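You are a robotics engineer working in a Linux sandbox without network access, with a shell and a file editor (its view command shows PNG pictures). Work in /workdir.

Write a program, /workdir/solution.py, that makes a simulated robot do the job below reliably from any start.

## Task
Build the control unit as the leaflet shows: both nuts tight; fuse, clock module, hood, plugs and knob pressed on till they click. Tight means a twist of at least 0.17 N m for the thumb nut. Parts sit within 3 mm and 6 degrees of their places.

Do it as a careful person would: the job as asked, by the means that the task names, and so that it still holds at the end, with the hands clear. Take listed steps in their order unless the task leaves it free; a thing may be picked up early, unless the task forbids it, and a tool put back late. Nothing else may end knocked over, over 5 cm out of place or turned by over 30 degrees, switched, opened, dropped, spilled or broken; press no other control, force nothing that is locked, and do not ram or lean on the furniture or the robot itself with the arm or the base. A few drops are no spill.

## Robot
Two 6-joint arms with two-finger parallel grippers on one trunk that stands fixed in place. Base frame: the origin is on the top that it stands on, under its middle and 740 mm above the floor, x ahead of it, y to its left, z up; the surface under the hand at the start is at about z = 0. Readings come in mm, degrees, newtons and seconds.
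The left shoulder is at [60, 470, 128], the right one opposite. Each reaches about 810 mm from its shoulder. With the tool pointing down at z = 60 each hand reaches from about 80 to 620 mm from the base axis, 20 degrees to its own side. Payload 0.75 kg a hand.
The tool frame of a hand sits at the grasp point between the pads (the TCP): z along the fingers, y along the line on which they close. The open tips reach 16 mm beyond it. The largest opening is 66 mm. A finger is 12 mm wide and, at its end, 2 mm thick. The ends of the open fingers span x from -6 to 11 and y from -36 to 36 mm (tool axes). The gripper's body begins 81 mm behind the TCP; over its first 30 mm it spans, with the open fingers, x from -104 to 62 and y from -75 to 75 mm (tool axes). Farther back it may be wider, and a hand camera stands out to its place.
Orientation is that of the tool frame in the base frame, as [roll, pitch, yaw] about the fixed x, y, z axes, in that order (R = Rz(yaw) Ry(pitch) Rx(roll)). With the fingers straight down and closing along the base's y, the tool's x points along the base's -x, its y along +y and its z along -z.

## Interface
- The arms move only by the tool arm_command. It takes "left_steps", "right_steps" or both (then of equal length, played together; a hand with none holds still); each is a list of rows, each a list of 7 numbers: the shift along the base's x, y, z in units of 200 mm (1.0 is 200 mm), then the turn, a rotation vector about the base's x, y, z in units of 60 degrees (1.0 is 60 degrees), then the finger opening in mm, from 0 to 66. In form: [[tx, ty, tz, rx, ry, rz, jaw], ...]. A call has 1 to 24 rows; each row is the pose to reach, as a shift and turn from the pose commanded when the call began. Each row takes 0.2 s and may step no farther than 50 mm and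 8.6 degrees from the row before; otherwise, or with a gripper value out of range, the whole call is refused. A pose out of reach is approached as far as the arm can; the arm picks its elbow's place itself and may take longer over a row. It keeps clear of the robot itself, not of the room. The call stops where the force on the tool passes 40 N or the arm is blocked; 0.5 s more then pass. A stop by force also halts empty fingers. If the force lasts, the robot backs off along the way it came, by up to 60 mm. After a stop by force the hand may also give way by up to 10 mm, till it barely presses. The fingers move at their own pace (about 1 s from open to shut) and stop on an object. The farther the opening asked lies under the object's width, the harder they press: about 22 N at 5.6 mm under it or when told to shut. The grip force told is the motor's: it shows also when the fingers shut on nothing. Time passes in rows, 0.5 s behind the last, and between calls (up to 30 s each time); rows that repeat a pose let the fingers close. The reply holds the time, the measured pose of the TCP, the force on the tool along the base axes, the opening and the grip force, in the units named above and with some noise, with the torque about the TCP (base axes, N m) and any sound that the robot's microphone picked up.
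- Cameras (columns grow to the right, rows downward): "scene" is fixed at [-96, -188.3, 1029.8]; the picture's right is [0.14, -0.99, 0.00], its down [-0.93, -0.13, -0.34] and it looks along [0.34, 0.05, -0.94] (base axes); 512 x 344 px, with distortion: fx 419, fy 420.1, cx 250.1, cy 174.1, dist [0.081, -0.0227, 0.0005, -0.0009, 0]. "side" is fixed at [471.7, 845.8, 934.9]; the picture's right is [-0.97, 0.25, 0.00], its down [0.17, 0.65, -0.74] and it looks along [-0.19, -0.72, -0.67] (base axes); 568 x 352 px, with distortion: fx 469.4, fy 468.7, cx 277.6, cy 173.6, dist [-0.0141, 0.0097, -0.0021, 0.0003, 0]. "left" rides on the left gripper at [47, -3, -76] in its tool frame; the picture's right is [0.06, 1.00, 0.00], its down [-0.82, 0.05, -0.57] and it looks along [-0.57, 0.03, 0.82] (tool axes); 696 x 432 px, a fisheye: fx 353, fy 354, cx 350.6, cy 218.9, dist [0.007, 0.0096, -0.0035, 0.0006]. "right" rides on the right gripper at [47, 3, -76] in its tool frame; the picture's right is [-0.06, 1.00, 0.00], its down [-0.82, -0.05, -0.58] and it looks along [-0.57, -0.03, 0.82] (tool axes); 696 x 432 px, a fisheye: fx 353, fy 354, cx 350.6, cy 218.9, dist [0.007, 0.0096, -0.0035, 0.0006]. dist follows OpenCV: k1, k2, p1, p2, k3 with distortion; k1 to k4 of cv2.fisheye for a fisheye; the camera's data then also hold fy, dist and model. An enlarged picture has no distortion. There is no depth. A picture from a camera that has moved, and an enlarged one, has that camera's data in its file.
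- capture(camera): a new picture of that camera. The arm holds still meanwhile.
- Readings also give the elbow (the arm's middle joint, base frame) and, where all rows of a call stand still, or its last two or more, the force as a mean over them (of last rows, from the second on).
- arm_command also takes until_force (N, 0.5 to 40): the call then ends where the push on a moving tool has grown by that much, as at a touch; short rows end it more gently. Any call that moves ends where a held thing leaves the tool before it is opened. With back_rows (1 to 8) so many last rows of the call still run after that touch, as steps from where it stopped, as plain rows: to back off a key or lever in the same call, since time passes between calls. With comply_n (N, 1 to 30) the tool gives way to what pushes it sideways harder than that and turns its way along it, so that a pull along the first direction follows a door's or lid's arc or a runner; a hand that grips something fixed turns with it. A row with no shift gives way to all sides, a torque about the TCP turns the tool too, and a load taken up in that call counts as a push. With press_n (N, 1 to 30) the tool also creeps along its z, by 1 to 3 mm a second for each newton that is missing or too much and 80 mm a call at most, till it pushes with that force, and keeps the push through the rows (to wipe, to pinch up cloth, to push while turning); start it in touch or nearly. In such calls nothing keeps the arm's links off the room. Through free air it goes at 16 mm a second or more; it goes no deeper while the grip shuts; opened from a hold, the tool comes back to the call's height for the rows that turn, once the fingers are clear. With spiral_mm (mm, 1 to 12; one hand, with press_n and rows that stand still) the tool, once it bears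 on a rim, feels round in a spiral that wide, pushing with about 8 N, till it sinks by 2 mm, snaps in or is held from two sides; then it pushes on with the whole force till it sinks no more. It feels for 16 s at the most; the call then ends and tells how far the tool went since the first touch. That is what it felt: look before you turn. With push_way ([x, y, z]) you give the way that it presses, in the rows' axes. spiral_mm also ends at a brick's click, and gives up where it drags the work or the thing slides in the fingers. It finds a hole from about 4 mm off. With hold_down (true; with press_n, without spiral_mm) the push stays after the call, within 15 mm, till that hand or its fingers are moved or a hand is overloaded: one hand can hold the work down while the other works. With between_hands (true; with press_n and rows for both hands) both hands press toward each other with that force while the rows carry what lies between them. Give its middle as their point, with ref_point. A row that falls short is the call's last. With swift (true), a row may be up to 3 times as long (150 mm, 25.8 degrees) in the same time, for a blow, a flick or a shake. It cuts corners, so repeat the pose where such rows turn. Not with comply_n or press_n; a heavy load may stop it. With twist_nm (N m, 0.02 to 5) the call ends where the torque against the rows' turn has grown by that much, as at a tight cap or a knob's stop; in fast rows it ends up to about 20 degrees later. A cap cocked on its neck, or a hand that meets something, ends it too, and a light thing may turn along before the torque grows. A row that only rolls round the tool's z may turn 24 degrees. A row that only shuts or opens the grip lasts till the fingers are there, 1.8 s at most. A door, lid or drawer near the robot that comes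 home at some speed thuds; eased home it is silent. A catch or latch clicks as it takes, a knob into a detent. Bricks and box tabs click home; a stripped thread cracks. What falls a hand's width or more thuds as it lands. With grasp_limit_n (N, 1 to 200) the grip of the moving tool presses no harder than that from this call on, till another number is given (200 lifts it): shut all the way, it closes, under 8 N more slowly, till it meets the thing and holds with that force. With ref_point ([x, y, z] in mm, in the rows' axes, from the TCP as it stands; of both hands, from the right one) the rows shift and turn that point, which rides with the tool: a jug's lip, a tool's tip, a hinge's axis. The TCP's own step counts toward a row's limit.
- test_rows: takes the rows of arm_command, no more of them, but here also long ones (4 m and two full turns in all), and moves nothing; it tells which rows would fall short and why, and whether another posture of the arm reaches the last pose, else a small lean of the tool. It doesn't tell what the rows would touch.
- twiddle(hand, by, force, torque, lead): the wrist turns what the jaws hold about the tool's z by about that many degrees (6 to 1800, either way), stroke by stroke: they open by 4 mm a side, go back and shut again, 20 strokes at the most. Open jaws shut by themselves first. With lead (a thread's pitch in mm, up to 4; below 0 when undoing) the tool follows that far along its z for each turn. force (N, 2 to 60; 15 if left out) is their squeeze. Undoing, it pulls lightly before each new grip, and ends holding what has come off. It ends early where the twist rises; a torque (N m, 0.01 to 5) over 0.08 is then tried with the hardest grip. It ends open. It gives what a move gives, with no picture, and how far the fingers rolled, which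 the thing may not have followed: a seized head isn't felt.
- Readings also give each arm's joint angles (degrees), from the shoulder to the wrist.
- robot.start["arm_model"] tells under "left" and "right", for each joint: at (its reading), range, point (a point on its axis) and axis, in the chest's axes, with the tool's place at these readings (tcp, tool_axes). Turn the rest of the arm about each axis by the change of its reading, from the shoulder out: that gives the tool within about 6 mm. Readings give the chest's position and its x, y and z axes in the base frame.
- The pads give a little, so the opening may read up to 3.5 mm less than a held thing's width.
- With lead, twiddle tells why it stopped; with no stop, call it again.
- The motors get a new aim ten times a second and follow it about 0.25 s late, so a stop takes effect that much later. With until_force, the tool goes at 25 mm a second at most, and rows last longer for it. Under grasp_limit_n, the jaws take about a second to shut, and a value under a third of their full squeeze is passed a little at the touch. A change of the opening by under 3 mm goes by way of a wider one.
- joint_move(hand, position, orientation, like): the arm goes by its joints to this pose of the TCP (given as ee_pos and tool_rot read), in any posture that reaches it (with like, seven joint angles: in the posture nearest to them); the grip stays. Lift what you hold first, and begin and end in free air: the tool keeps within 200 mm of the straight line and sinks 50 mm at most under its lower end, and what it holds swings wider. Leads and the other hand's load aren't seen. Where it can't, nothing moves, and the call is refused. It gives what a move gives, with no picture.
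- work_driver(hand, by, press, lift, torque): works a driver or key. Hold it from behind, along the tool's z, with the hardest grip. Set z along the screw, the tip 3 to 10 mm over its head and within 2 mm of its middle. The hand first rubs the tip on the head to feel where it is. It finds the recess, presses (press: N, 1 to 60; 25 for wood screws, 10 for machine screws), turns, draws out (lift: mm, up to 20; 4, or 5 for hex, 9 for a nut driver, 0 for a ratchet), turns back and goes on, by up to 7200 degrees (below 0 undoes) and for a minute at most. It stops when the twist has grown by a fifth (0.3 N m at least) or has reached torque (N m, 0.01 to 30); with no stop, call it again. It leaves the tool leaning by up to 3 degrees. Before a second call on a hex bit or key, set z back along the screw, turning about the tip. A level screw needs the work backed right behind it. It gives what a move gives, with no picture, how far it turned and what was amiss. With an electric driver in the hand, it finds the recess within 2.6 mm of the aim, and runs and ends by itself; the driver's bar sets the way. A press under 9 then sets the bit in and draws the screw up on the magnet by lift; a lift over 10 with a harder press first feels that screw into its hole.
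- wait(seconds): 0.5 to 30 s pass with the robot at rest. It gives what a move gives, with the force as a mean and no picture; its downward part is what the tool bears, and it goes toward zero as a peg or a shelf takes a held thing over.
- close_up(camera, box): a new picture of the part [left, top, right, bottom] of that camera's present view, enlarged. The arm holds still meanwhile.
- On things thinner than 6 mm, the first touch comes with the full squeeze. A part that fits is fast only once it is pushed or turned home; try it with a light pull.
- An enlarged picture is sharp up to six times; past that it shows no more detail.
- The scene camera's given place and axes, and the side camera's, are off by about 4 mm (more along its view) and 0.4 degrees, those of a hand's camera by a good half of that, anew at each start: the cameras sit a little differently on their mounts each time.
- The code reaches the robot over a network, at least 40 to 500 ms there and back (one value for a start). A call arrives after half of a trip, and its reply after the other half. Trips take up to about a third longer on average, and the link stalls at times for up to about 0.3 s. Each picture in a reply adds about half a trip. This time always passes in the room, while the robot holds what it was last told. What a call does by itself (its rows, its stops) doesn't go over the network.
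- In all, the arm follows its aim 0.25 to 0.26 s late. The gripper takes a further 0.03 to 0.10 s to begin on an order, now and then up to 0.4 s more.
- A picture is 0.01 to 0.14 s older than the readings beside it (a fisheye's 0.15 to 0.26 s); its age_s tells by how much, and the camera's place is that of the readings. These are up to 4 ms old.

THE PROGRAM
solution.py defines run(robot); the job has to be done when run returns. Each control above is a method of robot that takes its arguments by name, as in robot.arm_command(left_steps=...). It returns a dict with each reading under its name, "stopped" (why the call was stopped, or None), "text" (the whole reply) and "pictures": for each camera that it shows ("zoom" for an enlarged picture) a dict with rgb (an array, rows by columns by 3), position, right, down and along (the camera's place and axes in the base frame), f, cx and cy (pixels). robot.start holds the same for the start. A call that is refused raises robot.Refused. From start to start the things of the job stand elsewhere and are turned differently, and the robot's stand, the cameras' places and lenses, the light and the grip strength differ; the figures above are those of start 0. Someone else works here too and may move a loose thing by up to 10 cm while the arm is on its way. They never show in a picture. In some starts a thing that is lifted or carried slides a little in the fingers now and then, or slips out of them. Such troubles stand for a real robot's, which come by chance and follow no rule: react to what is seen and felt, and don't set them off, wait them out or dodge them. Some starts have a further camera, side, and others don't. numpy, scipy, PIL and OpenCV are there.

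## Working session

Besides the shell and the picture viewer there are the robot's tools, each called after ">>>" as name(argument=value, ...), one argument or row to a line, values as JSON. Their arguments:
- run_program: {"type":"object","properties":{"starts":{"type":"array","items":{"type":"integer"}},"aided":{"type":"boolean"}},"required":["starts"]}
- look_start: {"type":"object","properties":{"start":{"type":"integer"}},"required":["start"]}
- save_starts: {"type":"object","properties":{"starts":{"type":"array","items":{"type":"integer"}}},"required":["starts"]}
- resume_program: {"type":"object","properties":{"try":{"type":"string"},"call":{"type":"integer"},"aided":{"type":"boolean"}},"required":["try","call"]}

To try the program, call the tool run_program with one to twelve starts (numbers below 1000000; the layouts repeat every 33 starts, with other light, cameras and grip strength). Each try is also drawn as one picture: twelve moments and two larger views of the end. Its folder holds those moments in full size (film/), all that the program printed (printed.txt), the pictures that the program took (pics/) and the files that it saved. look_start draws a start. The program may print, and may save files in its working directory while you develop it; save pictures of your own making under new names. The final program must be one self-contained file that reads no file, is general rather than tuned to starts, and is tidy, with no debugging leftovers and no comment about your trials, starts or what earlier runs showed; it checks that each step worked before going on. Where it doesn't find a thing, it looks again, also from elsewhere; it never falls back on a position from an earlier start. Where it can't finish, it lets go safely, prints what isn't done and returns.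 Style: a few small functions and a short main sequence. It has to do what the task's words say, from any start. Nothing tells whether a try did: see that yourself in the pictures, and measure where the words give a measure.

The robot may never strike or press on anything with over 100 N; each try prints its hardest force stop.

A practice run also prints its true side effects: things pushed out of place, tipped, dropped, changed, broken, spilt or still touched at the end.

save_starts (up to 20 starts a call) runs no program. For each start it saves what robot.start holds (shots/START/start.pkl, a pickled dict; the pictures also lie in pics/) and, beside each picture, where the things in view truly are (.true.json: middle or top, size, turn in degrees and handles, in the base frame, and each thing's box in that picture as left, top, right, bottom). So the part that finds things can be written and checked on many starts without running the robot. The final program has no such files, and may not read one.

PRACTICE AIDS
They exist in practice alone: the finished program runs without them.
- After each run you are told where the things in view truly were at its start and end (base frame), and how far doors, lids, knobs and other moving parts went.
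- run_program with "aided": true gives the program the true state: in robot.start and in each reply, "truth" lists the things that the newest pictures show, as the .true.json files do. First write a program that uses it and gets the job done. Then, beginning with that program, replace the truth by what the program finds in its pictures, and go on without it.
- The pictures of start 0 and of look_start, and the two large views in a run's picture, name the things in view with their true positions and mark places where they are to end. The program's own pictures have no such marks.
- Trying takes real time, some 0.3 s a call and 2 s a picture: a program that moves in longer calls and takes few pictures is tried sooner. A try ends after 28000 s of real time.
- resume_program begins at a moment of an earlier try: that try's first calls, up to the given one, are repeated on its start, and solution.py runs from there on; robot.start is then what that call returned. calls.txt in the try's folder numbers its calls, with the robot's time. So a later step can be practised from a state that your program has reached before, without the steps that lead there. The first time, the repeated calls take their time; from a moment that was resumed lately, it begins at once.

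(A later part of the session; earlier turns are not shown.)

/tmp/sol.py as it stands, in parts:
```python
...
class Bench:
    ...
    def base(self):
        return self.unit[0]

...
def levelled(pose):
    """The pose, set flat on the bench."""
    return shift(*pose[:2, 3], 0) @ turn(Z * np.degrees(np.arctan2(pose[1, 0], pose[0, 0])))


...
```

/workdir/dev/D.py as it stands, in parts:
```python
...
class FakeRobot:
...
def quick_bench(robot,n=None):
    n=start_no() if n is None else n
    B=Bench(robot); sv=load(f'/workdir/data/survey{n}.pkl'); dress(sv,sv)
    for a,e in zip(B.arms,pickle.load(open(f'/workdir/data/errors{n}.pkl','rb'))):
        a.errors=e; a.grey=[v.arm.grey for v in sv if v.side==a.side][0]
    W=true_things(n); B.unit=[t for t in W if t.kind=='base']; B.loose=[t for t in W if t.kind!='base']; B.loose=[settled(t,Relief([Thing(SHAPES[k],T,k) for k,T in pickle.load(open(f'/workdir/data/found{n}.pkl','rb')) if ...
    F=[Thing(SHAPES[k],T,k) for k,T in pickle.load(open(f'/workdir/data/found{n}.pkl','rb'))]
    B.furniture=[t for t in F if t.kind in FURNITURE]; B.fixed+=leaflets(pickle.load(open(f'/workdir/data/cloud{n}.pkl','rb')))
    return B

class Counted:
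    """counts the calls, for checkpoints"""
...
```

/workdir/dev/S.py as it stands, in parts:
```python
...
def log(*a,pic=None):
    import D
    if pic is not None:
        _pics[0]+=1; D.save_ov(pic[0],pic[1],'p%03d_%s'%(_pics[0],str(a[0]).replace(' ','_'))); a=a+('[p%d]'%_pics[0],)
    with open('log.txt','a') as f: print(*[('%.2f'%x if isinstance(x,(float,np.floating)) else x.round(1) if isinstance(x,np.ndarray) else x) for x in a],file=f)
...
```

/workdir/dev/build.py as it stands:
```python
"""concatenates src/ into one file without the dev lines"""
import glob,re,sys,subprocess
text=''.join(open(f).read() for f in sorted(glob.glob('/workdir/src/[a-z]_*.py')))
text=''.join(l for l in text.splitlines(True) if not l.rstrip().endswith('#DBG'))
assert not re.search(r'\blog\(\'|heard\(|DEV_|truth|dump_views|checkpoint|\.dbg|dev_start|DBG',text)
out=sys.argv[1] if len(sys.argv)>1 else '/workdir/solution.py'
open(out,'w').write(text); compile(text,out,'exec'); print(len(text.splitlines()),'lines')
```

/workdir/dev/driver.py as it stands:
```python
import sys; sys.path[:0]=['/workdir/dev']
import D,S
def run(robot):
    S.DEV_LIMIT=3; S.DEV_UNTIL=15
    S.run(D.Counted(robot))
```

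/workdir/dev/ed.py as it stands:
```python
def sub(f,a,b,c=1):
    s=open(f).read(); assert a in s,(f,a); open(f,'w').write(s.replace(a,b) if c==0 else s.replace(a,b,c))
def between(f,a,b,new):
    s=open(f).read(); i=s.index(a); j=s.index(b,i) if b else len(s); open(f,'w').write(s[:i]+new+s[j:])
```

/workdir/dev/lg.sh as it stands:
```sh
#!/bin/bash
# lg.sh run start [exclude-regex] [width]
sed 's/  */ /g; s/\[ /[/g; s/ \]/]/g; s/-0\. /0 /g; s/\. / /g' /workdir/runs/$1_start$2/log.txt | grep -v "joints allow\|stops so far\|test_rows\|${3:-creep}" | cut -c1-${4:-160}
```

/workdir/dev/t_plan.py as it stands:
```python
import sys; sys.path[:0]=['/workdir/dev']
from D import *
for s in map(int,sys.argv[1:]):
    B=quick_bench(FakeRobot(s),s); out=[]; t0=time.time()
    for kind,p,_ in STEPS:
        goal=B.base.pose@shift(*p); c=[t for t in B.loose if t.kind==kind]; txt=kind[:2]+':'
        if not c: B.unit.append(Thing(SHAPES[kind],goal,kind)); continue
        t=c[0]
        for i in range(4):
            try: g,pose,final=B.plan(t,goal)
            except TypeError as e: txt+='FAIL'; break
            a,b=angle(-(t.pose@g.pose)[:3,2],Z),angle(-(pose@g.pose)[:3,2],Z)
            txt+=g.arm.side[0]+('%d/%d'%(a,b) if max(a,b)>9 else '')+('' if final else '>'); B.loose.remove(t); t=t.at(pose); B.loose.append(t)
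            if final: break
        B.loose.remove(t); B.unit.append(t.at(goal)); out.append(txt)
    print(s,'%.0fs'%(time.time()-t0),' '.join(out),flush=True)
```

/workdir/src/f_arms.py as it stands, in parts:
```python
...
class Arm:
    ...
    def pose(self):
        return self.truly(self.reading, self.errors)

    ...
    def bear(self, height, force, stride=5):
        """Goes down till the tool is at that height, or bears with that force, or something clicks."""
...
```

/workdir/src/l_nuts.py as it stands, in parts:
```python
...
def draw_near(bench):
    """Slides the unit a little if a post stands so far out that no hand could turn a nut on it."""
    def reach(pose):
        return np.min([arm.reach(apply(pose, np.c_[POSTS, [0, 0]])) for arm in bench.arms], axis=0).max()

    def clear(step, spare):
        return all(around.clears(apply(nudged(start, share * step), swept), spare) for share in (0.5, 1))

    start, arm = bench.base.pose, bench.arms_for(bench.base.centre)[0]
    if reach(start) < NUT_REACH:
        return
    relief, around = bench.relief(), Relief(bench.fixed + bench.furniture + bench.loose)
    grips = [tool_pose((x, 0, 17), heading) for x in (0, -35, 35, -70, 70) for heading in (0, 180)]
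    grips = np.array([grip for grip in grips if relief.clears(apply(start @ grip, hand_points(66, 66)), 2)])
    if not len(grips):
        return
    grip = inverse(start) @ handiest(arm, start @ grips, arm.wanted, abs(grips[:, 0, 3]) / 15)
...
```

View /workdir/pics/m1.png

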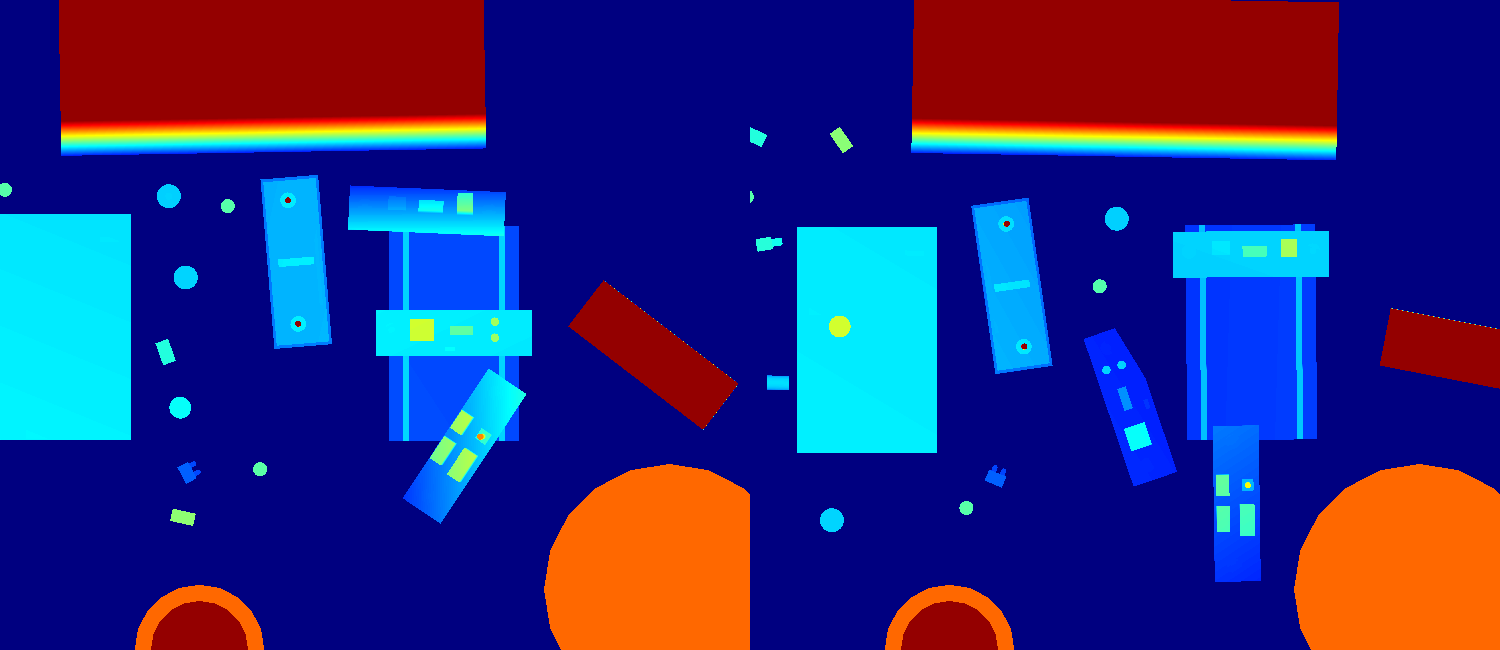

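```bash
cd /workdir; python3 - <<'E'
import sys; sys.path[:0]=['/workdir/dev']
from ed import *
sub('src/l_nuts.py',"start, arm = bench.base.pose, bench.arms_for","start, arm = levelled(bench.base.pose), bench.arms_for")
from D import *
import S,time
class Stop(Exception): pass
S.log=lambda *a,**k: print(*a)
for n in (2,5):
    B=quick_bench(FakeRobot(n),n); print(B.base.pose[2])
    def go(arm,pose,jaw=None): print('go',pose[:3,3].round(0),pose[:3,2].round(2)); raise Stop
    B.go=go; t=time.time()
    try: S.draw_near(B)
    except Stop: print(time.time()-t)
E
sed -i 's/    W=true_things(n); B.unit=/    B.arms[1].edge=bench_edge([v for v in sv if v.side=="right"])\n    W=true_things(n); B.unit=/' dev/D.py
(python3 dev/t_plan.py 0 1 2 3 4 5 6 & python3 dev/t_plan.py 7 9 10 11 14 16 17; wait) 2>&1 | tail -30
```

```text
[-0.   -0.    1.   -0.09]
draw near 544.8752827944909 [-40  -8   0   0   0 -10] [ 0.  0. 17.] 503.67422353307035
go [356. -63. 159.] [ 0.  0. -1.]
0.7851684093475342
[ 0.   -0.01  1.   -0.78]
draw near 551.8248743169595 [-32 -16   0   0   0 -20] [ 0.  0. 17.] 501.40234287876586
go [332. -28. 160.] [ 0.  0. -1.]
0.4476757049560547
0 7s su:r fu:r>l34/54 sp:l sp:l lo:r cl:r11/11 sp:r sp:l di:r nu:l nu:r ho:r gr:r or:l kn:r
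7 9s su:r fu:r>r54/34 sp:r25/25 sp:l lo:r cl:r sp:l34/55>r sp:l di:r nu:l>r nu:r32/25 ho:r gr:l12/11 or:l kn:l55/35
1 5s su:r fu:l>r34/54 sp:r sp:r lo:r cl:l11/12 sp:l12/11 sp:r55/34 di:r nu:r nu:l ho:r gr:l or:r kn:r
9 6s su:r fu:l>l44/44 sp:r24/24 sp:l lo:r cl:r sp:r sp:r di:r nu:r nu:l ho:r gr:l>l34/54 or:l11/11 kn:l
10 6s su:r fu:l>r44/44 sp:l sp:l12/11 lo:r cl:l sp:l sp:l12/11 di:r nu:l nu:r ho:r gr:l or:l12/11 kn:r
2 10s su:r fu:r>r44/44 sp:r sp:l>r lo:r6/12>r cl:r sp:l>r sp:r di:r nu:r nu:r24/24 ho:r gr:r or:l>r kn:r
3 4s su:r fu:l44/44 sp:l sp:r11/11 lo:r cl:l sp:l sp:r di:r nu:l nu:r ho:r gr:l or:r kn:l12/11
11 8s su:r fu:l>r54/34 sp:l sp:l>r lo:r9/0 cl:r sp:r sp:r di:r nu:l nu:l35/55>r54/35 ho:r gr:r or:l12/11 kn:r
4 7s su:r fu:r45/45 sp:l sp:l>r lo:r cl:l>l34/55 sp:l54/35 sp:r12/11 di:r nu:l nu:r ho:r gr:r or:r kn:r12/0
14 8s su:r fu:l>r34/55 sp:r sp:l>l54/34 lo:r cl:r sp:l sp:l34/54>r di:r nu:l nu:r ho:r gr:r or:l12/11 kn:r
5 7s su:r fu:r>r44/45 sp:r sp:r lo:r cl:l>r sp:l34/55>r sp:l11/11 di:r nu:r12/11 nu:r ho:r gr:l>r or:l>r35/54 kn:l11/11
16 8s su:r fu:l20/20>r44/45 sp:l sp:r lo:r cl:r sp:l sp:l>r di:r22/0 nu:r nu:r ho:r gr:r12/11 or:l11/12 kn:r11/11
6 9s su:r18/0 fu:l>r34/54 sp:l sp:l>r lo:r9/0 cl:r sp:l54/35 sp:r di:r nu:l nu:r ho:r12/11 gr:l or:r11/11 kn:r
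17 6s su:r fu:r35/54 sp:l11/11 sp:r lo:r cl:l sp:l sp:r di:r nu:l nu:r ho:r gr:l or:r kn:r
```

```bash
cd /workdir; cp -r src bak/src_run026; cat > solution.py <<'E'
import sys; sys.path[:0]=['/workdir/dev']
import D,S
def run(robot):
    S.DEV_LIMIT=1; S.DEV_UNTIL=3; S.DEV_RESUME='/workdir/runs/023_start11/ck_1.pkl'
    S.run(D.Counted(robot))
E
```

```text
(no output)
```

>>> resume_program(
  try="023_start11",
  call=97,
)

```text
start 11: the program crashed; ended at 198 s after 0 calls; force stops 0; side effects: none; picture: runs/026_start11/film.png
truly, at the start (base frame, mm): control unit base middle [244.0, -46.0, 36.0], turned -94.0 degrees; supply board middle [146.0, -253.0, 9.0], turned 94.0 degrees; logic board middle [384.0, -203.0, 21.0], turned 92.0 degrees; display board middle [140.0, 9.0, 16.0], turned -115.0 degrees; spacer middle [480.0, 204.0, 11.0], turned 35.0 degrees; spacer middle [457.0, 116.0, 11.0], turned 95.0 degrees; spacer middle [323.0, -123.0, 11.0], turned 176.0 degrees; spacer middle [169.0, -111.0, 11.0], turned -150.0 degrees; thumb nut middle [141.0, 171.0, 7.0], turned 170.0 degrees; thumb nut middle [366.0, 239.0, 7.0], turned -73.0 degrees; blade fuse middle [419.0, 221.0, 3.0], turned 150.0 degrees; clock module middle [467.0, -211.0, 9.0], turned -141.0 degrees; terminal plug middle [349.0, -30.0, 13.0], turned 96.0 degrees; terminal plug middle [545.0, 240.0, 13.0], turned -24.0 degrees; control knob middle [397.0, -19.0, 8.0], turned -51.0 degrees; control unit hood middle [344.0, -459.0, 38.0], turned 163.0 degrees
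truly, at the end (base frame, mm): control unit base middle [244.0, -46.0, 36.0], turned -94.0 degrees; supply board middle [244.0, -46.0, 24.0], turned -93.0 degrees; logic board middle [384.0, -203.0, 21.0], turned 92.0 degrees; display board middle [140.0, 9.0, 16.0], turned -115.0 degrees; spacer middle [457.0, 116.0, 11.0], turned 95.0 degrees; spacer middle [323.0, -123.0, 11.0], turned 176.0 degrees; spacer middle [169.0, -111.0, 11.0], turned -150.0 degrees; thumb nut middle [141.0, 171.0, 7.0], turned 170.0 degrees; thumb nut middle [366.0, 239.0, 7.0], turned -73.0 degrees; blade fuse middle [419.0, 221.0, 3.0], turned 150.0 degrees; clock module middle [467.0, -211.0, 9.0], turned -141.0 degrees; terminal plug middle [349.0, -30.0, 13.0], turned 96.0 degrees; terminal plug middle [545.0, 240.0, 13.0], turned -24.0 degrees; control knob middle [397.0, -19.0, 8.0], turned -51.0 degrees; control unit hood middle [344.0, -459.0, 38.0], turned 163.0 degrees; buzzer middle [295.0, 285.0, 16.0], turned 0.0 degrees
Traceback (most recent call last):
  File "solution.py", line 5, in run
    S.run(D.Counted(robot))
    ~~~~~^^^^^^^^^^^^^^^^^^
  File "/workdir/src/m_main.py", line 59, in run
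    bench, steps = Bench(robot), list(STEPS)
                   ~~~~~^^^^^^^
  File "/workdir/src/j_bench.py", line 9, in __init__
    self.arms = [Arm(robot, side) for side in ('left', 'right')]
                 ~~~^^^^^^^^^^^^^
  File "/workdir/src/f_arms.py", line 25, in __init__
    self.lens = robot.start['pictures'][side]
                ~~~~~~~~~~~~~~~~~~~~~~~^^^^^^
KeyError: 'left'
```

```bash
cd /workdir; cat > dev/resume.py <<'E'
import sys; sys.path[:0]=['/workdir/dev']
import D,S
def run(robot):
    S.DEV_LIMIT=LIMIT; S.DEV_UNTIL=UNTIL; S.DEV_RESUME='/workdir/runs/CK'
    r=D.Counted(robot); r.start=D.FakeRobot(0).start
    S.run(r)
E
cat > dev/res.sh <<'E'
#!/bin/bash
# res.sh try checkpoint until limit
sed "s/=LIMIT/=${4:-1}/; s/=UNTIL/=$3/; s#runs/CK#runs/$1/ck_$2.pkl#" /workdir/dev/resume.py > /workdir/solution.py; grep "^checkpoint $2 " /workdir/runs/$1/log.txt
E
chmod +x dev/res.sh; dev/res.sh 023_start11 1 3
```

```text
checkpoint 1 call 97 clock 202.30
```

>>> resume_program(
  try="023_start11",
  call=97,
)

```text
start 11: the program ran to its end; ended at 404 s after 107 calls; force stops 0; side effects: none; picture: runs/027_start11/film.png
truly, at the start (base frame, mm): control unit base middle [244.0, -46.0, 36.0], turned -94.0 degrees; supply board middle [146.0, -253.0, 9.0], turned 94.0 degrees; logic board middle [384.0, -203.0, 21.0], turned 92.0 degrees; display board middle [140.0, 9.0, 16.0], turned -115.0 degrees; spacer middle [480.0, 204.0, 11.0], turned 35.0 degrees; spacer middle [457.0, 116.0, 11.0], turned 95.0 degrees; spacer middle [323.0, -123.0, 11.0], turned 176.0 degrees; spacer middle [169.0, -111.0, 11.0], turned -150.0 degrees; thumb nut middle [141.0, 171.0, 7.0], turned 170.0 degrees; thumb nut middle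 [366.0, 239.0, 7.0], turned -73.0 degrees; blade fuse middle [419.0, 221.0, 3.0], turned 150.0 degrees; clock module middle [467.0, -211.0, 9.0], turned -141.0 degrees; terminal plug middle [349.0, -30.0, 13.0], turned 96.0 degrees; terminal plug middle [545.0, 240.0, 13.0], turned -24.0 degrees; control knob middle [397.0, -19.0, 8.0], turned -51.0 degrees; control unit hood middle [344.0, -459.0, 38.0], turned 163.0 degrees
truly, at the end (base frame, mm): control unit base middle [244.0, -46.0, 36.0], turned -94.0 degrees; supply board middle [244.0, -47.0, 24.0], turned -94.0 degrees; logic board middle [384.0, -203.0, 21.0], turned 92.0 degrees; display board middle [140.0, 9.0, 16.0], turned -115.0 degrees; spacer middle [480.0, 204.0, 11.0], turned 35.0 degrees; spacer middle [457.0, 116.0, 11.0], turned 95.0 degrees; spacer middle [323.0, -123.0, 11.0], turned 176.0 degrees; spacer middle [251.0, 16.0, 28.0], turned 172.0 degrees; thumb nut middle [141.0, 171.0, 7.0], turned 170.0 degrees; thumb nut middle [366.0, 239.0, 7.0], turned -73.0 degrees; blade fuse middle [247.0, -55.0, 28.0], turned 86.0 degrees; clock module middle [467.0, -211.0, 9.0], turned -141.0 degrees; terminal plug middle [349.0, -30.0, 13.0], turned 96.0 degrees; terminal plug middle [545.0, 240.0, 13.0], turned -24.0 degrees; control knob middle [397.0, -19.0, 8.0], turned -51.0 degrees; control unit hood middle [344.0, -459.0, 38.0], turned 163.0 degrees
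Not done: spacer, logic board, clock module, spacer, spacer, display board, nut, nut, hood, green plug, orange plug, knob
```

```bash
cd /workdir; dev/lg.sh 027 11 creep
```

```text
examine left [0.3 -0.2 0.3 0.4 0.2 1.] tilt 89.82 0.84 0.84 o 0.86 [0 0 -0.2] [p1]
hover [-0.1 -0.1 0 0 0 -0.1] 0.89 tilt 0.00 [0 13.7 18.4] [p2]
shut [0 0.9 -0.4 0 0.3 -0.1] 18.10 18.70
 bear 3.19 [-1.3, -1.0, 6.9] [-0.2 0.3]
down [-0.7 0 1.7 -0.1 0.1 -0.3]
examine right [-1.3 0.3 0 -0.2 -3 -2.3] tilt 87.33 0.79 0.80 o 0.82 [0 0 -0.4] [p3]
hover [-1.9 1.4 0 0 0 0.4] 0.87 tilt 55.00 [0 14 21.7] [p4]
 bear 0.91 [-2.4, -8.5, 3.2] [0 0.5]
 bear 0.80 [-2.8, -9.7, 5.4] [0.1 0.3]
shut [-0.2 1.4 1.5 0.6 0.2 -0.4] 17.80 18.70
in hand [-0.7 -0.1 0.1 -0.3 -1.3 0.3] 0.89 17.80 [p5]
track [0 0.5 -0.2 0.1 -0.1 -0.] -0.28 1 0.74 0.74 [p6]
guide [0.1 0.1 0 0 0 0.2] 0.78
 close in 0.50 [-0.1 -0.1 -0.1 0.1 1 0.2]
 bear 2.00 [-0.9, 0.1, 6.3] [0.4 0.3]
 bear 1.49 [0.6, 2.3, 5.0] [0.2 -0.2]
 bear -0.14 [-2.5, -0.3, 8.5] [0 -0.3]
in hand [-0.1 0 0.1 0 -0.4 0.1] 0.89 17.80 [p7]
probe [0.1 -0.1 2 0.1 1.4 0.1] [5 5.] [-2.5, -0.3, 8.5]
 ** heard: snap
 bear 5.91 [-0.7, 2.0, 8.3] [0.3 -0.2]
 bear 5.91 [-1.6, -1.2, 13.2] [0.1 -0.]
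 bear 5.81 [-2.6, -2.2, 15.6] [0.1 0.]
home -0.19 [-2.6, -2.2, 15.6]
checkpoint 2 call 159 clock 325.20
examine right [-0.4 0.3 -0.8 0.2 0.1 4.3] tilt 0.22 0.68 0.68 o 0.73 [0 0 0.4] [p8]
hover [-0.2 0.1 0 0.1 0 0.] 0.70 tilt 0.03 [-0.5 3.4 24.5] [p9]
shut [-0.4 -0.2 -0.1 0.3 0.1 0.3] 12.70 14
in hand [0.6 0.1 -0.1 -0.2 0.4 0.] 0.74 12.70 [p10]
track [-0.1 -0.2 -0.2 -0.1 0 -0.1] -0.45 1 0.74 0.74 [p11]
guide [-0.1 0 0 0 0 -0.] 0.76
 close in 0.85 [-0.2 0.5 0.4 0.5 -0.1 0.5]
 close in 0.35 [-0.2 -0.4 0.7 0.4 0.1 -0.1]
 bear 2.51 [1.7, 3.9, 1.7] [0.2 -0.3]
 bear 1.63 [0.6, 2.6, 0.8] [0.2 0.8]
 bear 0.04 [1.7, 4.3, 1.6] [0 -0.1]
in hand [0.1 0.1 -0.2 0 0.3 -0.] 0.78 12.70 [p12]
probe [0.1 0.4 51.1 0.6 0 -0.1] [4.3 4.3] [1.7, 4.3, 1.6]
 bear 39.53 [0.7, 2.2, 1.8] [-0.1 -0.2]
 bear 26.53 [-0.2, 2.9, 2.3] [0.1 0.4]
 bear 11.50 [-0.6, 0.2, 1.0] [0 -0.8]
 bear -0.01 [0.1, 2.5, 2.0] [0.1 0.6]
home 0.49 [0.1, 2.5, 2.0]
track [0.1 0 0.4 0 0 0.2] -0.03 1 0.68 0.68 [p13]
placed [-0.1 0.6 0.4 -0.7 0.4 4.3] 0.69 0.47 [p14]
checkpoint 3 call 203 clock 398.60
```

```bash
cd /workdir; cp dev/driver.py solution.py
```

```text
(no output)
```

>>> run_program(
  starts=[2,5,12,13,14,15,16,17,18,19],
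  aided=true,
)

```text
start 2: the program ran to its end; ended at 1796 s after 1110 calls; force stops 0; side effects: none; picture: runs/028_start2/film.png
truly, at the start (base frame, mm): control unit base middle [387.0, -97.0, 36.0], turned 5.0 degrees; supply board middle [315.0, -255.0, 22.0], turned -90.0 degrees; logic board middle [440.0, -227.0, 16.0], turned -93.0 degrees; display board middle [202.0, -263.0, 24.0], turned -34.0 degrees; spacer middle [442.0, -29.0, 11.0], turned 161.0 degrees; spacer middle [278.0, 236.0, 11.0], turned 142.0 degrees; spacer middle [459.0, 194.0, 11.0], turned 42.0 degrees; spacer middle [179.0, -61.0, 11.0], turned -99.0 degrees; thumb nut middle [371.0, 13.0, 7.0], turned -9.0 degrees; thumb nut middle [452.0, 30.0, 7.0], turned -111.0 degrees; blade fuse middle [178.0, 9.0, 3.0], turned -153.0 degrees; clock module middle [297.0, 33.0, 9.0], turned 19.0 degrees; terminal plug middle [131.0, 16.0, 13.0], turned -103.0 degrees; terminal plug middle [317.0, 225.0, 13.0], turned -33.0 degrees; control knob middle [241.0, 19.0, 8.0], turned -105.0 degrees; control unit hood middle [293.0, -454.0, 38.0], turned 52.0 degrees
truly, at the end (base frame, mm): control unit base middle [346.0, -95.0, 36.0], turned -21.0 degrees; supply board middle [346.0, -95.0, 24.0], turned -21.0 degrees; logic board middle [346.0, -95.0, 47.0], turned -21.0 degrees; display board middle [346.0, -95.0, 78.0], turned -22.0 degrees; spacer middle [405.0, -114.0, 28.0], turned 168.0 degrees; spacer middle [289.0, -69.0, 28.0], turned 61.0 degrees; spacer middle [406.0, -115.0, 51.0], turned 18.0 degrees; spacer middle [290.0, -70.0, 51.0], turned -119.0 degrees; thumb nut middle [405.0, -114.0, 70.0], turned -85.0 degrees; thumb nut middle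 [290.0, -69.0, 70.0], turned -171.0 degrees; blade fuse middle [354.0, -95.0, 27.0], turned 159.0 degrees; terminal plug middle [337.0, -76.0, 85.0], turned -21.0 degrees; terminal plug middle [368.0, -89.0, 85.0], turned -21.0 degrees; control knob middle [360.0, -112.0, 92.0], turned -142.0 degrees; control unit hood middle [346.0, -95.0, 45.0], turned -21.0 degrees; buzzer middle [295.0, 285.0, 16.0], turned 0.0 degrees
calibration [[-0.83  0.31 -0.37  2.54  0.06  0.36 -2.66  3.41  0.16  0.17 -0.24 -0.2  -0.18 -1.41 -0.02]
 [ 0.46 -0.02 -0.   -1.34 -0.22 -2.3  -1.21 -0.78 -1.56 -0.08  0.18  0.12  0.18  1.41  0.02]] 2782 4519
The control unit is built.

start 5: the program ran to its end; ended at 1953 s after 1184 calls; force stops 0; side effects: none; picture: runs/028_start5/film.png
truly, at the start (base frame, mm): control unit base middle [364.0, -66.0, 36.0], turned -172.0 degrees; supply board middle [243.0, -183.0, 9.0], turned 18.0 degrees; logic board middle [393.0, -305.0, 21.0], turned -90.0 degrees; display board middle [144.0, -289.0, 18.0], turned 0.0 degrees; spacer middle [142.0, -19.0, 11.0], turned 8.0 degrees; spacer middle [362.0, -154.0, 11.0], turned 152.0 degrees; spacer middle [269.0, 170.0, 7.0], turned -2.0 degrees; spacer middle [455.0, 198.0, 11.0], turned 92.0 degrees; thumb nut middle [131.0, 116.0, 7.0], turned -150.0 degrees; thumb nut middle [430.0, -172.0, 7.0], turned 84.0 degrees; blade fuse middle [174.0, -50.0, 3.0], turned -113.0 degrees; clock module middle [515.0, 190.0, 9.0], turned 65.0 degrees; terminal plug middle [510.0, 103.0, 13.0], turned -146.0 degrees; terminal plug middle [408.0, 176.0, 10.0], turned -79.0 degrees; control knob middle [324.0, 106.0, 22.0], turned 97.0 degrees; control unit hood middle [292.0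, -522.0, 38.0], turned -101.0 degrees
truly, at the end (base frame, mm): control unit base middle [327.0, -101.0, 36.0], turned 150.0 degrees; supply board middle [327.0, -101.0, 24.0], turned 150.0 degrees; logic board middle [327.0, -102.0, 47.0], turned 150.0 degrees; display board middle [327.0, -101.0, 78.0], turned 149.0 degrees; spacer middle [272.0, -73.0, 51.0], turned -17.0 degrees; spacer middle [378.0, -135.0, 51.0], turned 156.0 degrees; spacer middle [272.0, -73.0, 28.0], turned 30.0 degrees; spacer middle [379.0, -135.0, 28.0], turned 37.0 degrees; thumb nut middle [379.0, -135.0, 70.0], turned 144.0 degrees; thumb nut middle [272.0, -72.0, 70.0], turned 38.0 degrees; blade fuse middle [319.0, -100.0, 28.0], turned 150.0 degrees; clock module middle [322.0, -102.0, 51.0], turned -31.0 degrees; terminal plug middle [333.0, -121.0, 85.0], turned 149.0 degrees; terminal plug middle [303.0, -103.0, 85.0], turned 149.0 degrees; control knob middle [316.0, -82.0, 92.0], turned 81.0 degrees; control unit hood middle [327.0, -101.0, 45.0], turned 150.0 degrees
calibration [[ 0.14  0.26 -0.52  1.1   1.97  3.57 -0.77 -0.87  2.49  0.16 -0.05  0.   -0.01  0.08 -0.26]
 [-0.16 -0.16  0.29  1.75 -1.42  4.25 -3.61  1.02  0.01 -0.03 -0.08 -0.03  0.01 -0.08  0.26]] 3425 5515
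fuse: the fuse is not where it was
spacer: the spacer is not where it was
The control unit is built.

start 12: the program ran to its end; ended at 1981 s after 1035 calls; force stops 0; side effects: none; picture: runs/028_start12/film.png
truly, at the start (base frame, mm): control unit base middle [248.0, -126.0, 36.0], turned 128.0 degrees; supply board middle [297.0, -307.0, 22.0], turned -88.0 degrees; logic board middle [375.0, -304.0, 21.0], turned -88.0 degrees; display board middle [209.0, -450.0, 18.0], turned -88.0 degrees; spacer middle [365.0, -125.0, 11.0], turned -63.0 degrees; spacer middle [378.0, -15.0, 25.0], turned -126.0 degrees; spacer middle [149.0, -248.0, 11.0], turned 85.0 degrees; spacer middle [148.0, -103.0, 11.0], turned -153.0 degrees; thumb nut middle [116.0, -29.0, 7.0], turned 90.0 degrees; thumb nut middle [451.0, -101.0, 7.0], turned -157.0 degrees; blade fuse middle [408.0, -184.0, 3.0], turned 115.0 degrees; clock module middle [173.0, 25.0, 9.0], turned -119.0 degrees; terminal plug middle [164.0, 131.0, 13.0], turned 126.0 degrees; terminal plug middle [203.0, 123.0, 13.0], turned -162.0 degrees; control knob middle [443.0, -236.0, 8.0], turned -31.0 degrees; control unit hood middle [424.0, -506.0, 38.0], turned -89.0 degrees
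truly, at the end (base frame, mm): control unit base middle [245.0, -128.0, 36.0], turned 124.0 degrees; supply board middle [245.0, -128.0, 24.0], turned 124.0 degrees; logic board middle [246.0, -128.0, 47.0], turned 124.0 degrees; display board middle [246.0, -128.0, 78.0], turned 124.0 degrees; spacer middle [208.0, -78.0, 51.0], turned -42.0 degrees; spacer middle [278.0, -181.0, 28.0], turned -107.0 degrees; spacer middle [208.0, -78.0, 28.0], turned -161.0 degrees; thumb nut middle [208.0, -78.0, 70.0], turned 64.0 degrees; thumb nut middle [278.0, -181.0, 70.0], turned 168.0 degrees; blade fuse middle [238.0, -123.0, 28.0], turned -56.0 degrees; clock module middle [241.0, -127.0, 51.0], turned 124.0 degrees; terminal plug middle [243.0, -148.0, 85.0], turned 124.0 degrees; terminal plug middle [224.0, -120.0, 85.0], turned -56.0 degrees; control knob middle [244.0, -106.0, 92.0], turned -31.0 degrees; control unit hood middle [245.0, -128.0, 45.0], turned 124.0 degrees; power board holder middle [275.0, 430.0, 14.0], turned -90.0 degrees
calibration [[-0.51 -0.05 -0.34 -0.33 -2.09 -1.86  1.59  1.09 -6.42  0.12 -0.1  -0.1  -0.42 -0.22  0.13]
 [-0.33  0.03 -0.39 -0.72  1.14  1.71  1.48  1.4  -1.45  0.08 -0.08 -0.05  0.42  0.22 -0.12]] 3211 5247
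logic board: the unit is not where it was
The control unit is built.

start 13: the program ran to its end; ended at 2004 s after 1109 calls; force stops 0; side effects: none; picture: runs/028_start13/film.png
truly, at the start (base frame, mm): control unit base middle [273.0, -9.0, 36.0], turned -93.0 degrees; supply board middle [387.0, 23.0, 9.0], turned -106.0 degrees; logic board middle [277.0, -288.0, 21.0], turned 159.0 degrees; display board middle [185.0, -28.0, 16.0], turned 82.0 degrees; spacer middle [413.0, 202.0, 25.0], turned 74.0 degrees; spacer middle [294.0, 175.0, 25.0], turned 169.0 degrees; spacer middle [464.0, 203.0, 11.0], turned 87.0 degrees; spacer middle [250.0, -120.0, 11.0], turned -125.0 degrees; thumb nut middle [507.0, 266.0, 7.0], turned -78.0 degrees; thumb nut middle [216.0, 217.0, 21.0], turned -54.0 degrees; blade fuse middle [110.0, 212.0, 3.0], turned -39.0 degrees; clock module middle [476.0, -37.0, 9.0], turned 76.0 degrees; terminal plug middle [351.0, 276.0, 13.0], turned -76.0 degrees; terminal plug middle [75.0, 211.0, 13.0], turned 89.0 degrees; control knob middle [306.0, 270.0, 8.0], turned -118.0 degrees; control unit hood middle [374.0, -429.0, 38.0], turned -16.0 degrees
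truly, at the end (base frame, mm): control unit base middle [259.0, -4.0, 36.0], turned -104.0 degrees; supply board middle [259.0, -5.0, 24.0], turned -104.0 degrees; logic board middle [259.0, -5.0, 47.0], turned -104.0 degrees; display board middle [258.0, -5.0, 78.0], turned -104.0 degrees; spacer middle [247.0, -65.0, 51.0], turned -8.0 degrees; spacer middle [277.0, 55.0, 28.0], turned 168.0 degrees; spacer middle [277.0, 55.0, 51.0], turned 81.0 degrees; spacer middle [246.0, -65.0, 28.0], turned -129.0 degrees; thumb nut middle [277.0, 55.0, 70.0], turned 168.0 degrees; thumb nut middle [247.0, -65.0, 70.0], turned 169.0 degrees; blade fuse middle [260.0, -13.0, 28.0], turned 76.0 degrees; clock module middle [261.0, -9.0, 51.0], turned 75.0 degrees; terminal plug middle [276.0, 6.0, 85.0], turned -104.0 degrees; terminal plug middle [267.0, -27.0, 85.0], turned 76.0 degrees; control knob middle [243.0, -20.0, 92.0], turned 168.0 degrees; control unit hood middle [259.0, -4.0, 45.0], turned -104.0 degrees
calibration [[ 0.09 -0.25  0.43  1.    0.91  2.08 -1.39  0.18 -1.18 -0.1  -0.04 -0.01 -0.41  0.59 -0.53]
 [-0.91 -0.16  0.23  3.92 -0.33 -2.87  1.2   0.58  1.19 -0.01  0.06  0.01  0.41 -0.59  0.53]] 2699 4320
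supply board: the supply board is not where it was
The control unit is built.

start 14: the program ran to its end; ended at 2014 s after 1235 calls; force stops 0; side effects: none; picture: runs/028_start14/film.png
truly, at the start (base frame, mm): control unit base middle [169.0, -69.0, 36.0], turned -174.0 degrees; supply board middle [336.0, -177.0, 19.0], turned -85.0 degrees; logic board middle [419.0, -167.0, 18.0], turned -102.0 degrees; display board middle [208.0, -314.0, 27.0], turned -175.0 degrees; spacer middle [352.0, -67.0, 11.0], turned -119.0 degrees; spacer middle [303.0, 246.0, 7.0], turned -171.0 degrees; spacer middle [496.0, 192.0, 11.0], turned 31.0 degrees; spacer middle [250.0, 219.0, 7.0], turned -179.0 degrees; thumb nut middle [340.0, 89.0, 21.0], turned -137.0 degrees; thumb nut middle [74.0, -168.0, 7.0], turned -46.0 degrees; blade fuse middle [176.0, 124.0, 3.0], turned -147.0 degrees; clock module middle [321.0, -28.0, 9.0], turned 95.0 degrees; terminal plug middle [86.0, 87.0, 13.0], turned -44.0 degrees; terminal plug middle [141.0, 209.0, 13.0], turned -101.0 degrees; control knob middle [175.0, -145.0, 8.0], turned -14.0 degrees; control unit hood middle [440.0, -479.0, 38.0], turned -46.0 degrees
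truly, at the end (base frame, mm): control unit base middle [167.0, -65.0, 36.0], turned 175.0 degrees; supply board middle [167.0, -65.0, 24.0], turned 175.0 degrees; logic board middle [166.0, -65.0, 47.0], turned 175.0 degrees; display board middle [167.0, -64.0, 78.0], turned 175.0 degrees; spacer middle [228.0, -72.0, 51.0], turned -112.0 degrees; spacer middle [228.0, -73.0, 28.0], turned 148.0 degrees; spacer middle [105.0, -63.0, 51.0], turned -96.0 degrees; spacer middle [105.0, -63.0, 28.0], turned -48.0 degrees; thumb nut middle [105.0, -63.0, 70.0], turned -179.0 degrees; thumb nut middle [228.0, -73.0, 70.0], turned -174.0 degrees; blade fuse middle [159.0, -67.0, 28.0], turned 175.0 degrees; clock module middle [162.0, -68.0, 52.0], turned 176.0 degrees; terminal plug middle [180.0, -80.0, 85.0], turned -5.0 degrees; terminal plug middle [147.0, -77.0, 85.0], turned 176.0 degrees; control knob middle [149.0, -52.0, 92.0], turned -20.0 degrees; control unit hood middle [167.0, -65.0, 45.0], turned 175.0 degrees
calibration [[-0.06  0.15 -0.23 -0.33 -0.13  4.84  5.24 -0.94 -4.06  0.07 -0.27 -0.14  0.48 -0.76  0.55]
 [ 1.04  0.15 -0.07 -3.93 -0.06  2.6   0.42  2.33 -1.49  0.04  0.02  0.01 -0.48  0.76 -0.55]] 3081 4845
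display board: the right arm was stopped: stopped in row 2 (right hand): the held thing left the tool; the commanded pose is now the measured one
hood: the right arm was stopped: stopped in row 5 (right hand): the held thing left the tool; the commanded pose is now the measured one
The control unit is built.

start 15: the program ran to its end; ended at 2015 s after 1138 calls; force stops 0; side effects: none; picture: runs/028_start15/film.png
truly, at the start (base frame, mm): control unit base middle [293.0, -107.0, 36.0], turned -179.0 degrees; supply board middle [160.0, -239.0, 9.0], turned -104.0 degrees; logic board middle [373.0, -309.0, 20.0], turned 4.0 degrees; display board middle [262.0, -244.0, 29.0], turned -104.0 degrees; spacer middle [168.0, 43.0, 11.0], turned 162.0 degrees; spacer middle [413.0, -58.0, 11.0], turned -4.0 degrees; spacer middle [178.0, 243.0, 11.0], turned 124.0 degrees; spacer middle [428.0, 120.0, 11.0], turned 156.0 degrees; thumb nut middle [275.0, 41.0, 7.0], turned -171.0 degrees; thumb nut middle [272.0, -27.0, 7.0], turned -9.0 degrees; blade fuse middle [445.0, -118.0, 3.0], turned 93.0 degrees; clock module middle [343.0, 29.0, 9.0], turned 6.0 degrees; terminal plug middle [344.0, -30.0, 13.0], turned 168.0 degrees; terminal plug middle [383.0, 37.0, 13.0], turned -20.0 degrees; control knob middle [482.0, 239.0, 8.0], turned -151.0 degrees; control unit hood middle [296.0, -411.0, 38.0], turned 173.0 degrees
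truly, at the end (base frame, mm): control unit base middle [293.0, -105.0, 36.0], turned 177.0 degrees; supply board middle [294.0, -105.0, 24.0], turned 177.0 degrees; logic board middle [294.0, -105.0, 47.0], turned 178.0 degrees; display board middle [293.0, -104.0, 78.0], turned 177.0 degrees; spacer middle [231.0, -105.0, 28.0], turned 114.0 degrees; spacer middle [232.0, -105.0, 51.0], turned 4.0 degrees; thumb nut middle [231.0, -105.0, 70.0], turned 52.0 degrees; clock module middle [290.0, -108.0, 51.0], turned -2.0 degrees; terminal plug middle [307.0, -119.0, 85.0], turned 177.0 degrees; terminal plug middle [274.0, -118.0, 85.0], turned -3.0 degrees; control knob middle [275.0, -93.0, 92.0], turned -153.0 degrees; control unit hood middle [293.0, -105.0, 45.0], turned 177.0 degrees; buzzer middle [295.0, 285.0, 16.0], turned 0.0 degrees; power relay middle [355.0, 285.0, 22.0], turned 0.0 degrees; small capacitor middle [240.0, 285.0, 22.0], turned -90.0 degrees; power board holder middle [275.0, 480.0, 14.0], turned -90.0 degrees
calibration [[ 1.18 -0.38  0.4  -1.89  1.8  -1.37  2.3  -2.97 -0.88  0.12  0.11  0.09  1.06  0.5  -0.09]
 [ 0.96  0.35 -0.45 -1.11 -1.07 -0.76 -0.08  1.19 -0.64  0.18  0.   -0.02 -1.06 -0.5   0.09]] 2299 3712
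hood: the hood is not where it was
The control unit is built.

start 16: the program ran to its end; ended at 2349 s after 1378 calls; force stops 0; side effects: none; picture: runs/028_start16/film.png
truly, at the start (base frame, mm): control unit base middle [272.0, -52.0, 36.0], turned -95.0 degrees; supply board middle [308.0, -248.0, 22.0], turned -95.0 degrees; logic board middle [433.0, -115.0, 8.0], turned -92.0 degrees; display board middle [185.0, -255.0, 24.0], turned -96.0 degrees; spacer middle [152.0, -14.0, 11.0], turned 139.0 degrees; spacer middle [354.0, -98.0, 11.0], turned 160.0 degrees; spacer middle [245.0, 152.0, 25.0], turned -176.0 degrees; spacer middle [453.0, 265.0, 11.0], turned -80.0 degrees; thumb nut middle [346.0, -37.0, 7.0], turned -69.0 degrees; thumb nut middle [145.0, 89.0, 7.0], turned 112.0 degrees; blade fuse middle [262.0, 223.0, 3.0], turned -60.0 degrees; clock module middle [175.0, -89.0, 9.0], turned -30.0 degrees; terminal plug middle [423.0, -5.0, 13.0], turned 167.0 degrees; terminal plug middle [512.0, 180.0, 13.0], turned -10.0 degrees; control knob middle [334.0, 74.0, 22.0], turned 31.0 degrees; control unit hood middle [263.0, -423.0, 38.0], turned 0.0 degrees
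truly, at the end (base frame, mm): control unit base middle [265.0, -49.0, 36.0], turned -102.0 degrees; supply board middle [265.0, -50.0, 24.0], turned -102.0 degrees; logic board middle [265.0, -50.0, 47.0], turned -102.0 degrees; display board middle [265.0, -50.0, 78.0], turned -102.0 degrees; spacer middle [256.0, -111.0, 51.0], turned 127.0 degrees; spacer middle [256.0, -111.0, 28.0], turned 165.0 degrees; spacer middle [281.0, 11.0, 28.0], turned 168.0 degrees; spacer middle [281.0, 10.0, 51.0], turned -91.0 degrees; thumb nut middle [256.0, -110.0, 70.0], turned -138.0 degrees; thumb nut middle [281.0, 11.0, 70.0], turned -4.0 degrees; blade fuse middle [266.0, -58.0, 28.0], turned 78.0 degrees; clock module middle [267.0, -55.0, 51.0], turned -102.0 degrees; terminal plug middle [282.0, -38.0, 85.0], turned -101.0 degrees; terminal plug middle [274.0, -71.0, 85.0], turned -102.0 degrees; control knob middle [250.0, -66.0, 92.0], turned 4.0 degrees; control unit hood middle [265.0, -49.0, 45.0], turned -102.0 degrees
calibration [[-0.2   0.32 -0.32  1.9   2.27  1.33  4.81  0.66 -5.47  0.09 -0.16 -0.11  0.71 -0.9  -0.04]
 [ 1.62  0.03 -0.04 -3.4  -0.94 -1.88  1.16  0.08 -0.51 -0.    0.13  0.07 -0.71  0.9   0.04]] 3123 4655
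fuse: the unit is not where it was
fuse: the fuse is not home
logic board: the right arm was stopped: stopped in row 1 (right hand): the held thing left the tool; the commanded pose is now the measured one
knob: the knob is not where it was
The control unit is built.

start 17: the program ran to its end; ended at 1976 s after 1090 calls; force stops 0; side effects: none; picture: runs/028_start17/film.png
truly, at the start (base frame, mm): control unit base middle [265.0, -50.0, 36.0], turned -90.0 degrees; supply board middle [219.0, -277.0, 22.0], turned -96.0 degrees; logic board middle [297.0, -284.0, 21.0], turned -96.0 degrees; display board middle [47.0, -276.0, 18.0], turned -153.0 degrees; spacer middle [239.0, 69.0, 11.0], turned 112.0 degrees; spacer middle [268.0, -164.0, 11.0], turned 53.0 degrees; spacer middle [172.0, -6.0, 11.0], turned 180.0 degrees; spacer middle [326.0, -82.0, 11.0], turned 175.0 degrees; thumb nut middle [337.0, 169.0, 21.0], turned 12.0 degrees; thumb nut middle [369.0, -120.0, 7.0], turned 22.0 degrees; blade fuse middle [195.0, -65.0, 3.0], turned -67.0 degrees; clock module middle [451.0, 252.0, 9.0], turned 92.0 degrees; terminal plug middle [164.0, 120.0, 13.0], turned 9.0 degrees; terminal plug middle [143.0, -71.0, 13.0], turned -45.0 degrees; control knob middle [424.0, -147.0, 8.0], turned 74.0 degrees; control unit hood middle [341.0, -503.0, 38.0], turned -134.0 degrees
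truly, at the end (base frame, mm): control unit base middle [263.0, -38.0, 36.0], turned -100.0 degrees; supply board middle [264.0, -38.0, 24.0], turned -100.0 degrees; logic board middle [263.0, -38.0, 47.0], turned -100.0 degrees; display board middle [263.0, -37.0, 78.0], turned -100.0 degrees; spacer middle [276.0, 23.0, 51.0], turned 123.0 degrees; spacer middle [277.0, 23.0, 28.0], turned 86.0 degrees; spacer middle [255.0, -100.0, 51.0], turned 171.0 degrees; spacer middle [256.0, -99.0, 28.0], turned 155.0 degrees; thumb nut middle [256.0, -99.0, 70.0], turned -158.0 degrees; thumb nut middle [277.0, 23.0, 70.0], turned -26.0 degrees; blade fuse middle [265.0, -47.0, 28.0], turned 80.0 degrees; terminal plug middle [279.0, -25.0, 85.0], turned 79.0 degrees; terminal plug middle [273.0, -59.0, 85.0], turned -100.0 degrees; control knob middle [249.0, -54.0, 92.0], turned 110.0 degrees; control unit hood middle [263.0, -38.0, 45.0], turned -100.0 degrees; buzzer middle [295.0, 285.0, 16.0], turned 0.0 degrees
calibration [[-0.27  0.05  0.01 -0.38 -1.52  0.2   0.52 -0.16  0.11  0.24 -0.15 -0.1  -0.38  0.22  0.81]
 [-0.49  0.14 -0.4   0.51  1.21 -0.5   0.16  0.56  1.88  0.01 -0.07 -0.06  0.38 -0.22 -0.81]] 2855 4517
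display board: the right arm was stopped: stopped in row 1 (right hand): the held thing left the tool; the commanded pose is now the measured one
The control unit is built.

start 18: the program ran to its end; ended at 550 s after 276 calls; force stops 0; side effects: none; picture: runs/028_start18/film.png
truly, at the start (base frame, mm): control unit base middle [156.0, -12.0, 36.0], turned -156.0 degrees; supply board middle [277.0, -266.0, 22.0], turned -107.0 degrees; logic board middle [352.0, -288.0, 21.0], turned -107.0 degrees; display board middle [145.0, -150.0, 22.0], turned -14.0 degrees; spacer middle [372.0, 247.0, 11.0], turned -43.0 degrees; spacer middle [396.0, -10.0, 11.0], turned 79.0 degrees; spacer middle [298.0, 51.0, 7.0], turned 176.0 degrees; spacer middle [507.0, 189.0, 11.0], turned -134.0 degrees; thumb nut middle [146.0, 180.0, 7.0], turned 158.0 degrees; thumb nut middle [461.0, 6.0, 7.0], turned -66.0 degrees; blade fuse middle [297.0, 180.0, 17.0], turned 179.0 degrees; clock module middle [347.0, -9.0, 9.0], turned 39.0 degrees; terminal plug middle [388.0, -62.0, 13.0], turned -122.0 degrees; terminal plug middle [274.0, -6.0, 13.0], turned 32.0 degrees; control knob middle [299.0, -87.0, 8.0], turned -105.0 degrees; control unit hood middle [353.0, -498.0, 38.0], turned -90.0 degrees
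truly, at the end (base frame, mm): control unit base middle [149.0, -20.0, 36.0], turned -158.0 degrees; supply board middle [149.0, -20.0, 24.0], turned -158.0 degrees; logic board middle [352.0, -289.0, 21.0], turned -107.0 degrees; display board middle [145.0, -150.0, 22.0], turned -14.0 degrees; spacer middle [372.0, 243.0, 11.0], turned -44.0 degrees; spacer middle [396.0, -10.0, 11.0], turned 79.0 degrees; spacer middle [298.0, 51.0, 7.0], turned 176.0 degrees; spacer middle [507.0, 189.0, 11.0], turned -134.0 degrees; thumb nut middle [146.0, 180.0, 7.0], turned 158.0 degrees; thumb nut middle [461.0, 6.0, 7.0], turned -66.0 degrees; blade fuse middle [260.0, 277.0, 56.0], turned -176.0 degrees; clock module middle [347.0, -9.0, 9.0], turned 39.0 degrees; terminal plug middle [388.0, -62.0, 13.0], turned -122.0 degrees; terminal plug middle [274.0, -6.0, 13.0], turned 32.0 degrees; control knob middle [299.0, -87.0, 8.0], turned -105.0 degrees; control unit hood middle [353.0, -498.0, 38.0], turned -90.0 degrees
calibration [[ 0.39  0.32 -0.06 -0.75  0.58  0.13 -1.14 -0.55  0.79  0.14 -0.18 -0.12 -0.07  1.33  0.41]
 [-0.54 -0.06 -0.14  2.33 -0.02  3.2  -0.76 -0.01  0.4   0.07 -0.1  -0.04  0.07 -1.33 -0.41]] 2499 4186
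fuse: there is no way to grasp the fuse
fuse: the left arm was stopped: stopped in row 5 (left hand): the held thing left the tool; the commanded pose is now the measured one
fuse: the left arm was stopped: stopped in row 4 (left hand): the arm was blocked (hand on something outside); the commanded pose is now the measured one
fuse: the left arm was stopped: stopped in row 4 (left hand): the held thing left the tool; the commanded pose is now the measured one
Not done: fuse, spacer, spacer, logic board, clock module, spacer, spacer, display board, nut, nut, hood, green plug, orange plug, knob

start 19: the program ran to its end; ended at 1907 s after 1019 calls; force stops 0; side effects: none; picture: runs/028_start19/film.png
truly, at the start (base frame, mm): control unit base middle [271.0, -55.0, 36.0], turned 90.0 degrees; supply board middle [250.0, -249.0, 22.0], turned -87.0 degrees; logic board middle [368.0, -231.0, 18.0], turned -90.0 degrees; display board middle [89.0, -277.0, 23.0], turned 162.0 degrees; spacer middle [239.0, 231.0, 11.0], turned 167.0 degrees; spacer middle [354.0, 231.0, 11.0], turned 69.0 degrees; spacer middle [173.0, -81.0, 11.0], turned 122.0 degrees; spacer middle [346.0, -126.0, 11.0], turned -65.0 degrees; thumb nut middle [418.0, -108.0, 7.0], turned 81.0 degrees; thumb nut middle [355.0, 127.0, 21.0], turned 97.0 degrees; blade fuse middle [190.0, -38.0, 3.0], turned 8.0 degrees; clock module middle [165.0, 76.0, 9.0], turned -1.0 degrees; terminal plug middle [148.0, 178.0, 13.0], turned 141.0 degrees; terminal plug middle [147.0, 19.0, 13.0], turned 74.0 degrees; control knob middle [361.0, 191.0, 22.0], turned 160.0 degrees; control unit hood middle [251.0, -514.0, 38.0], turned -87.0 degrees
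truly, at the end (base frame, mm): control unit base middle [269.0, -42.0, 36.0], turned 82.0 degrees; supply board middle [270.0, -42.0, 24.0], turned 82.0 degrees; logic board middle [269.0, -42.0, 47.0], turned 82.0 degrees; display board middle [270.0, -42.0, 78.0], turned 82.0 degrees; spacer middle [258.0, -103.0, 28.0], turned 85.0 degrees; spacer middle [274.0, 20.0, 28.0], turned 60.0 degrees; spacer middle [258.0, -103.0, 51.0], turned 91.0 degrees; spacer middle [275.0, 20.0, 51.0], turned -53.0 degrees; thumb nut middle [258.0, -103.0, 70.0], turned -25.0 degrees; thumb nut middle [275.0, 20.0, 70.0], turned -46.0 degrees; blade fuse middle [268.0, -34.0, 27.0], turned 82.0 degrees; clock module middle [267.0, -38.0, 51.0], turned -97.0 degrees; terminal plug middle [254.0, -55.0, 85.0], turned 83.0 degrees; terminal plug middle [258.0, -22.0, 85.0], turned 81.0 degrees; control knob middle [283.0, -25.0, 92.0], turned -175.0 degrees; control unit hood middle [269.0, -42.0, 45.0], turned 83.0 degrees
calibration [[-0.14 -0.03  0.19  2.57  0.83 -0.05 -1.44  1.8   1.55  0.02 -0.01 -0.02  0.22 -0.96 -0.3 ]
 [ 0.59 -0.07 -0.32  0.24 -1.65  0.13 -1.57  2.49  3.67 -0.11 -0.12 -0.11 -0.22  0.96  0.3 ]] 3361 5200
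The control unit is built.
```

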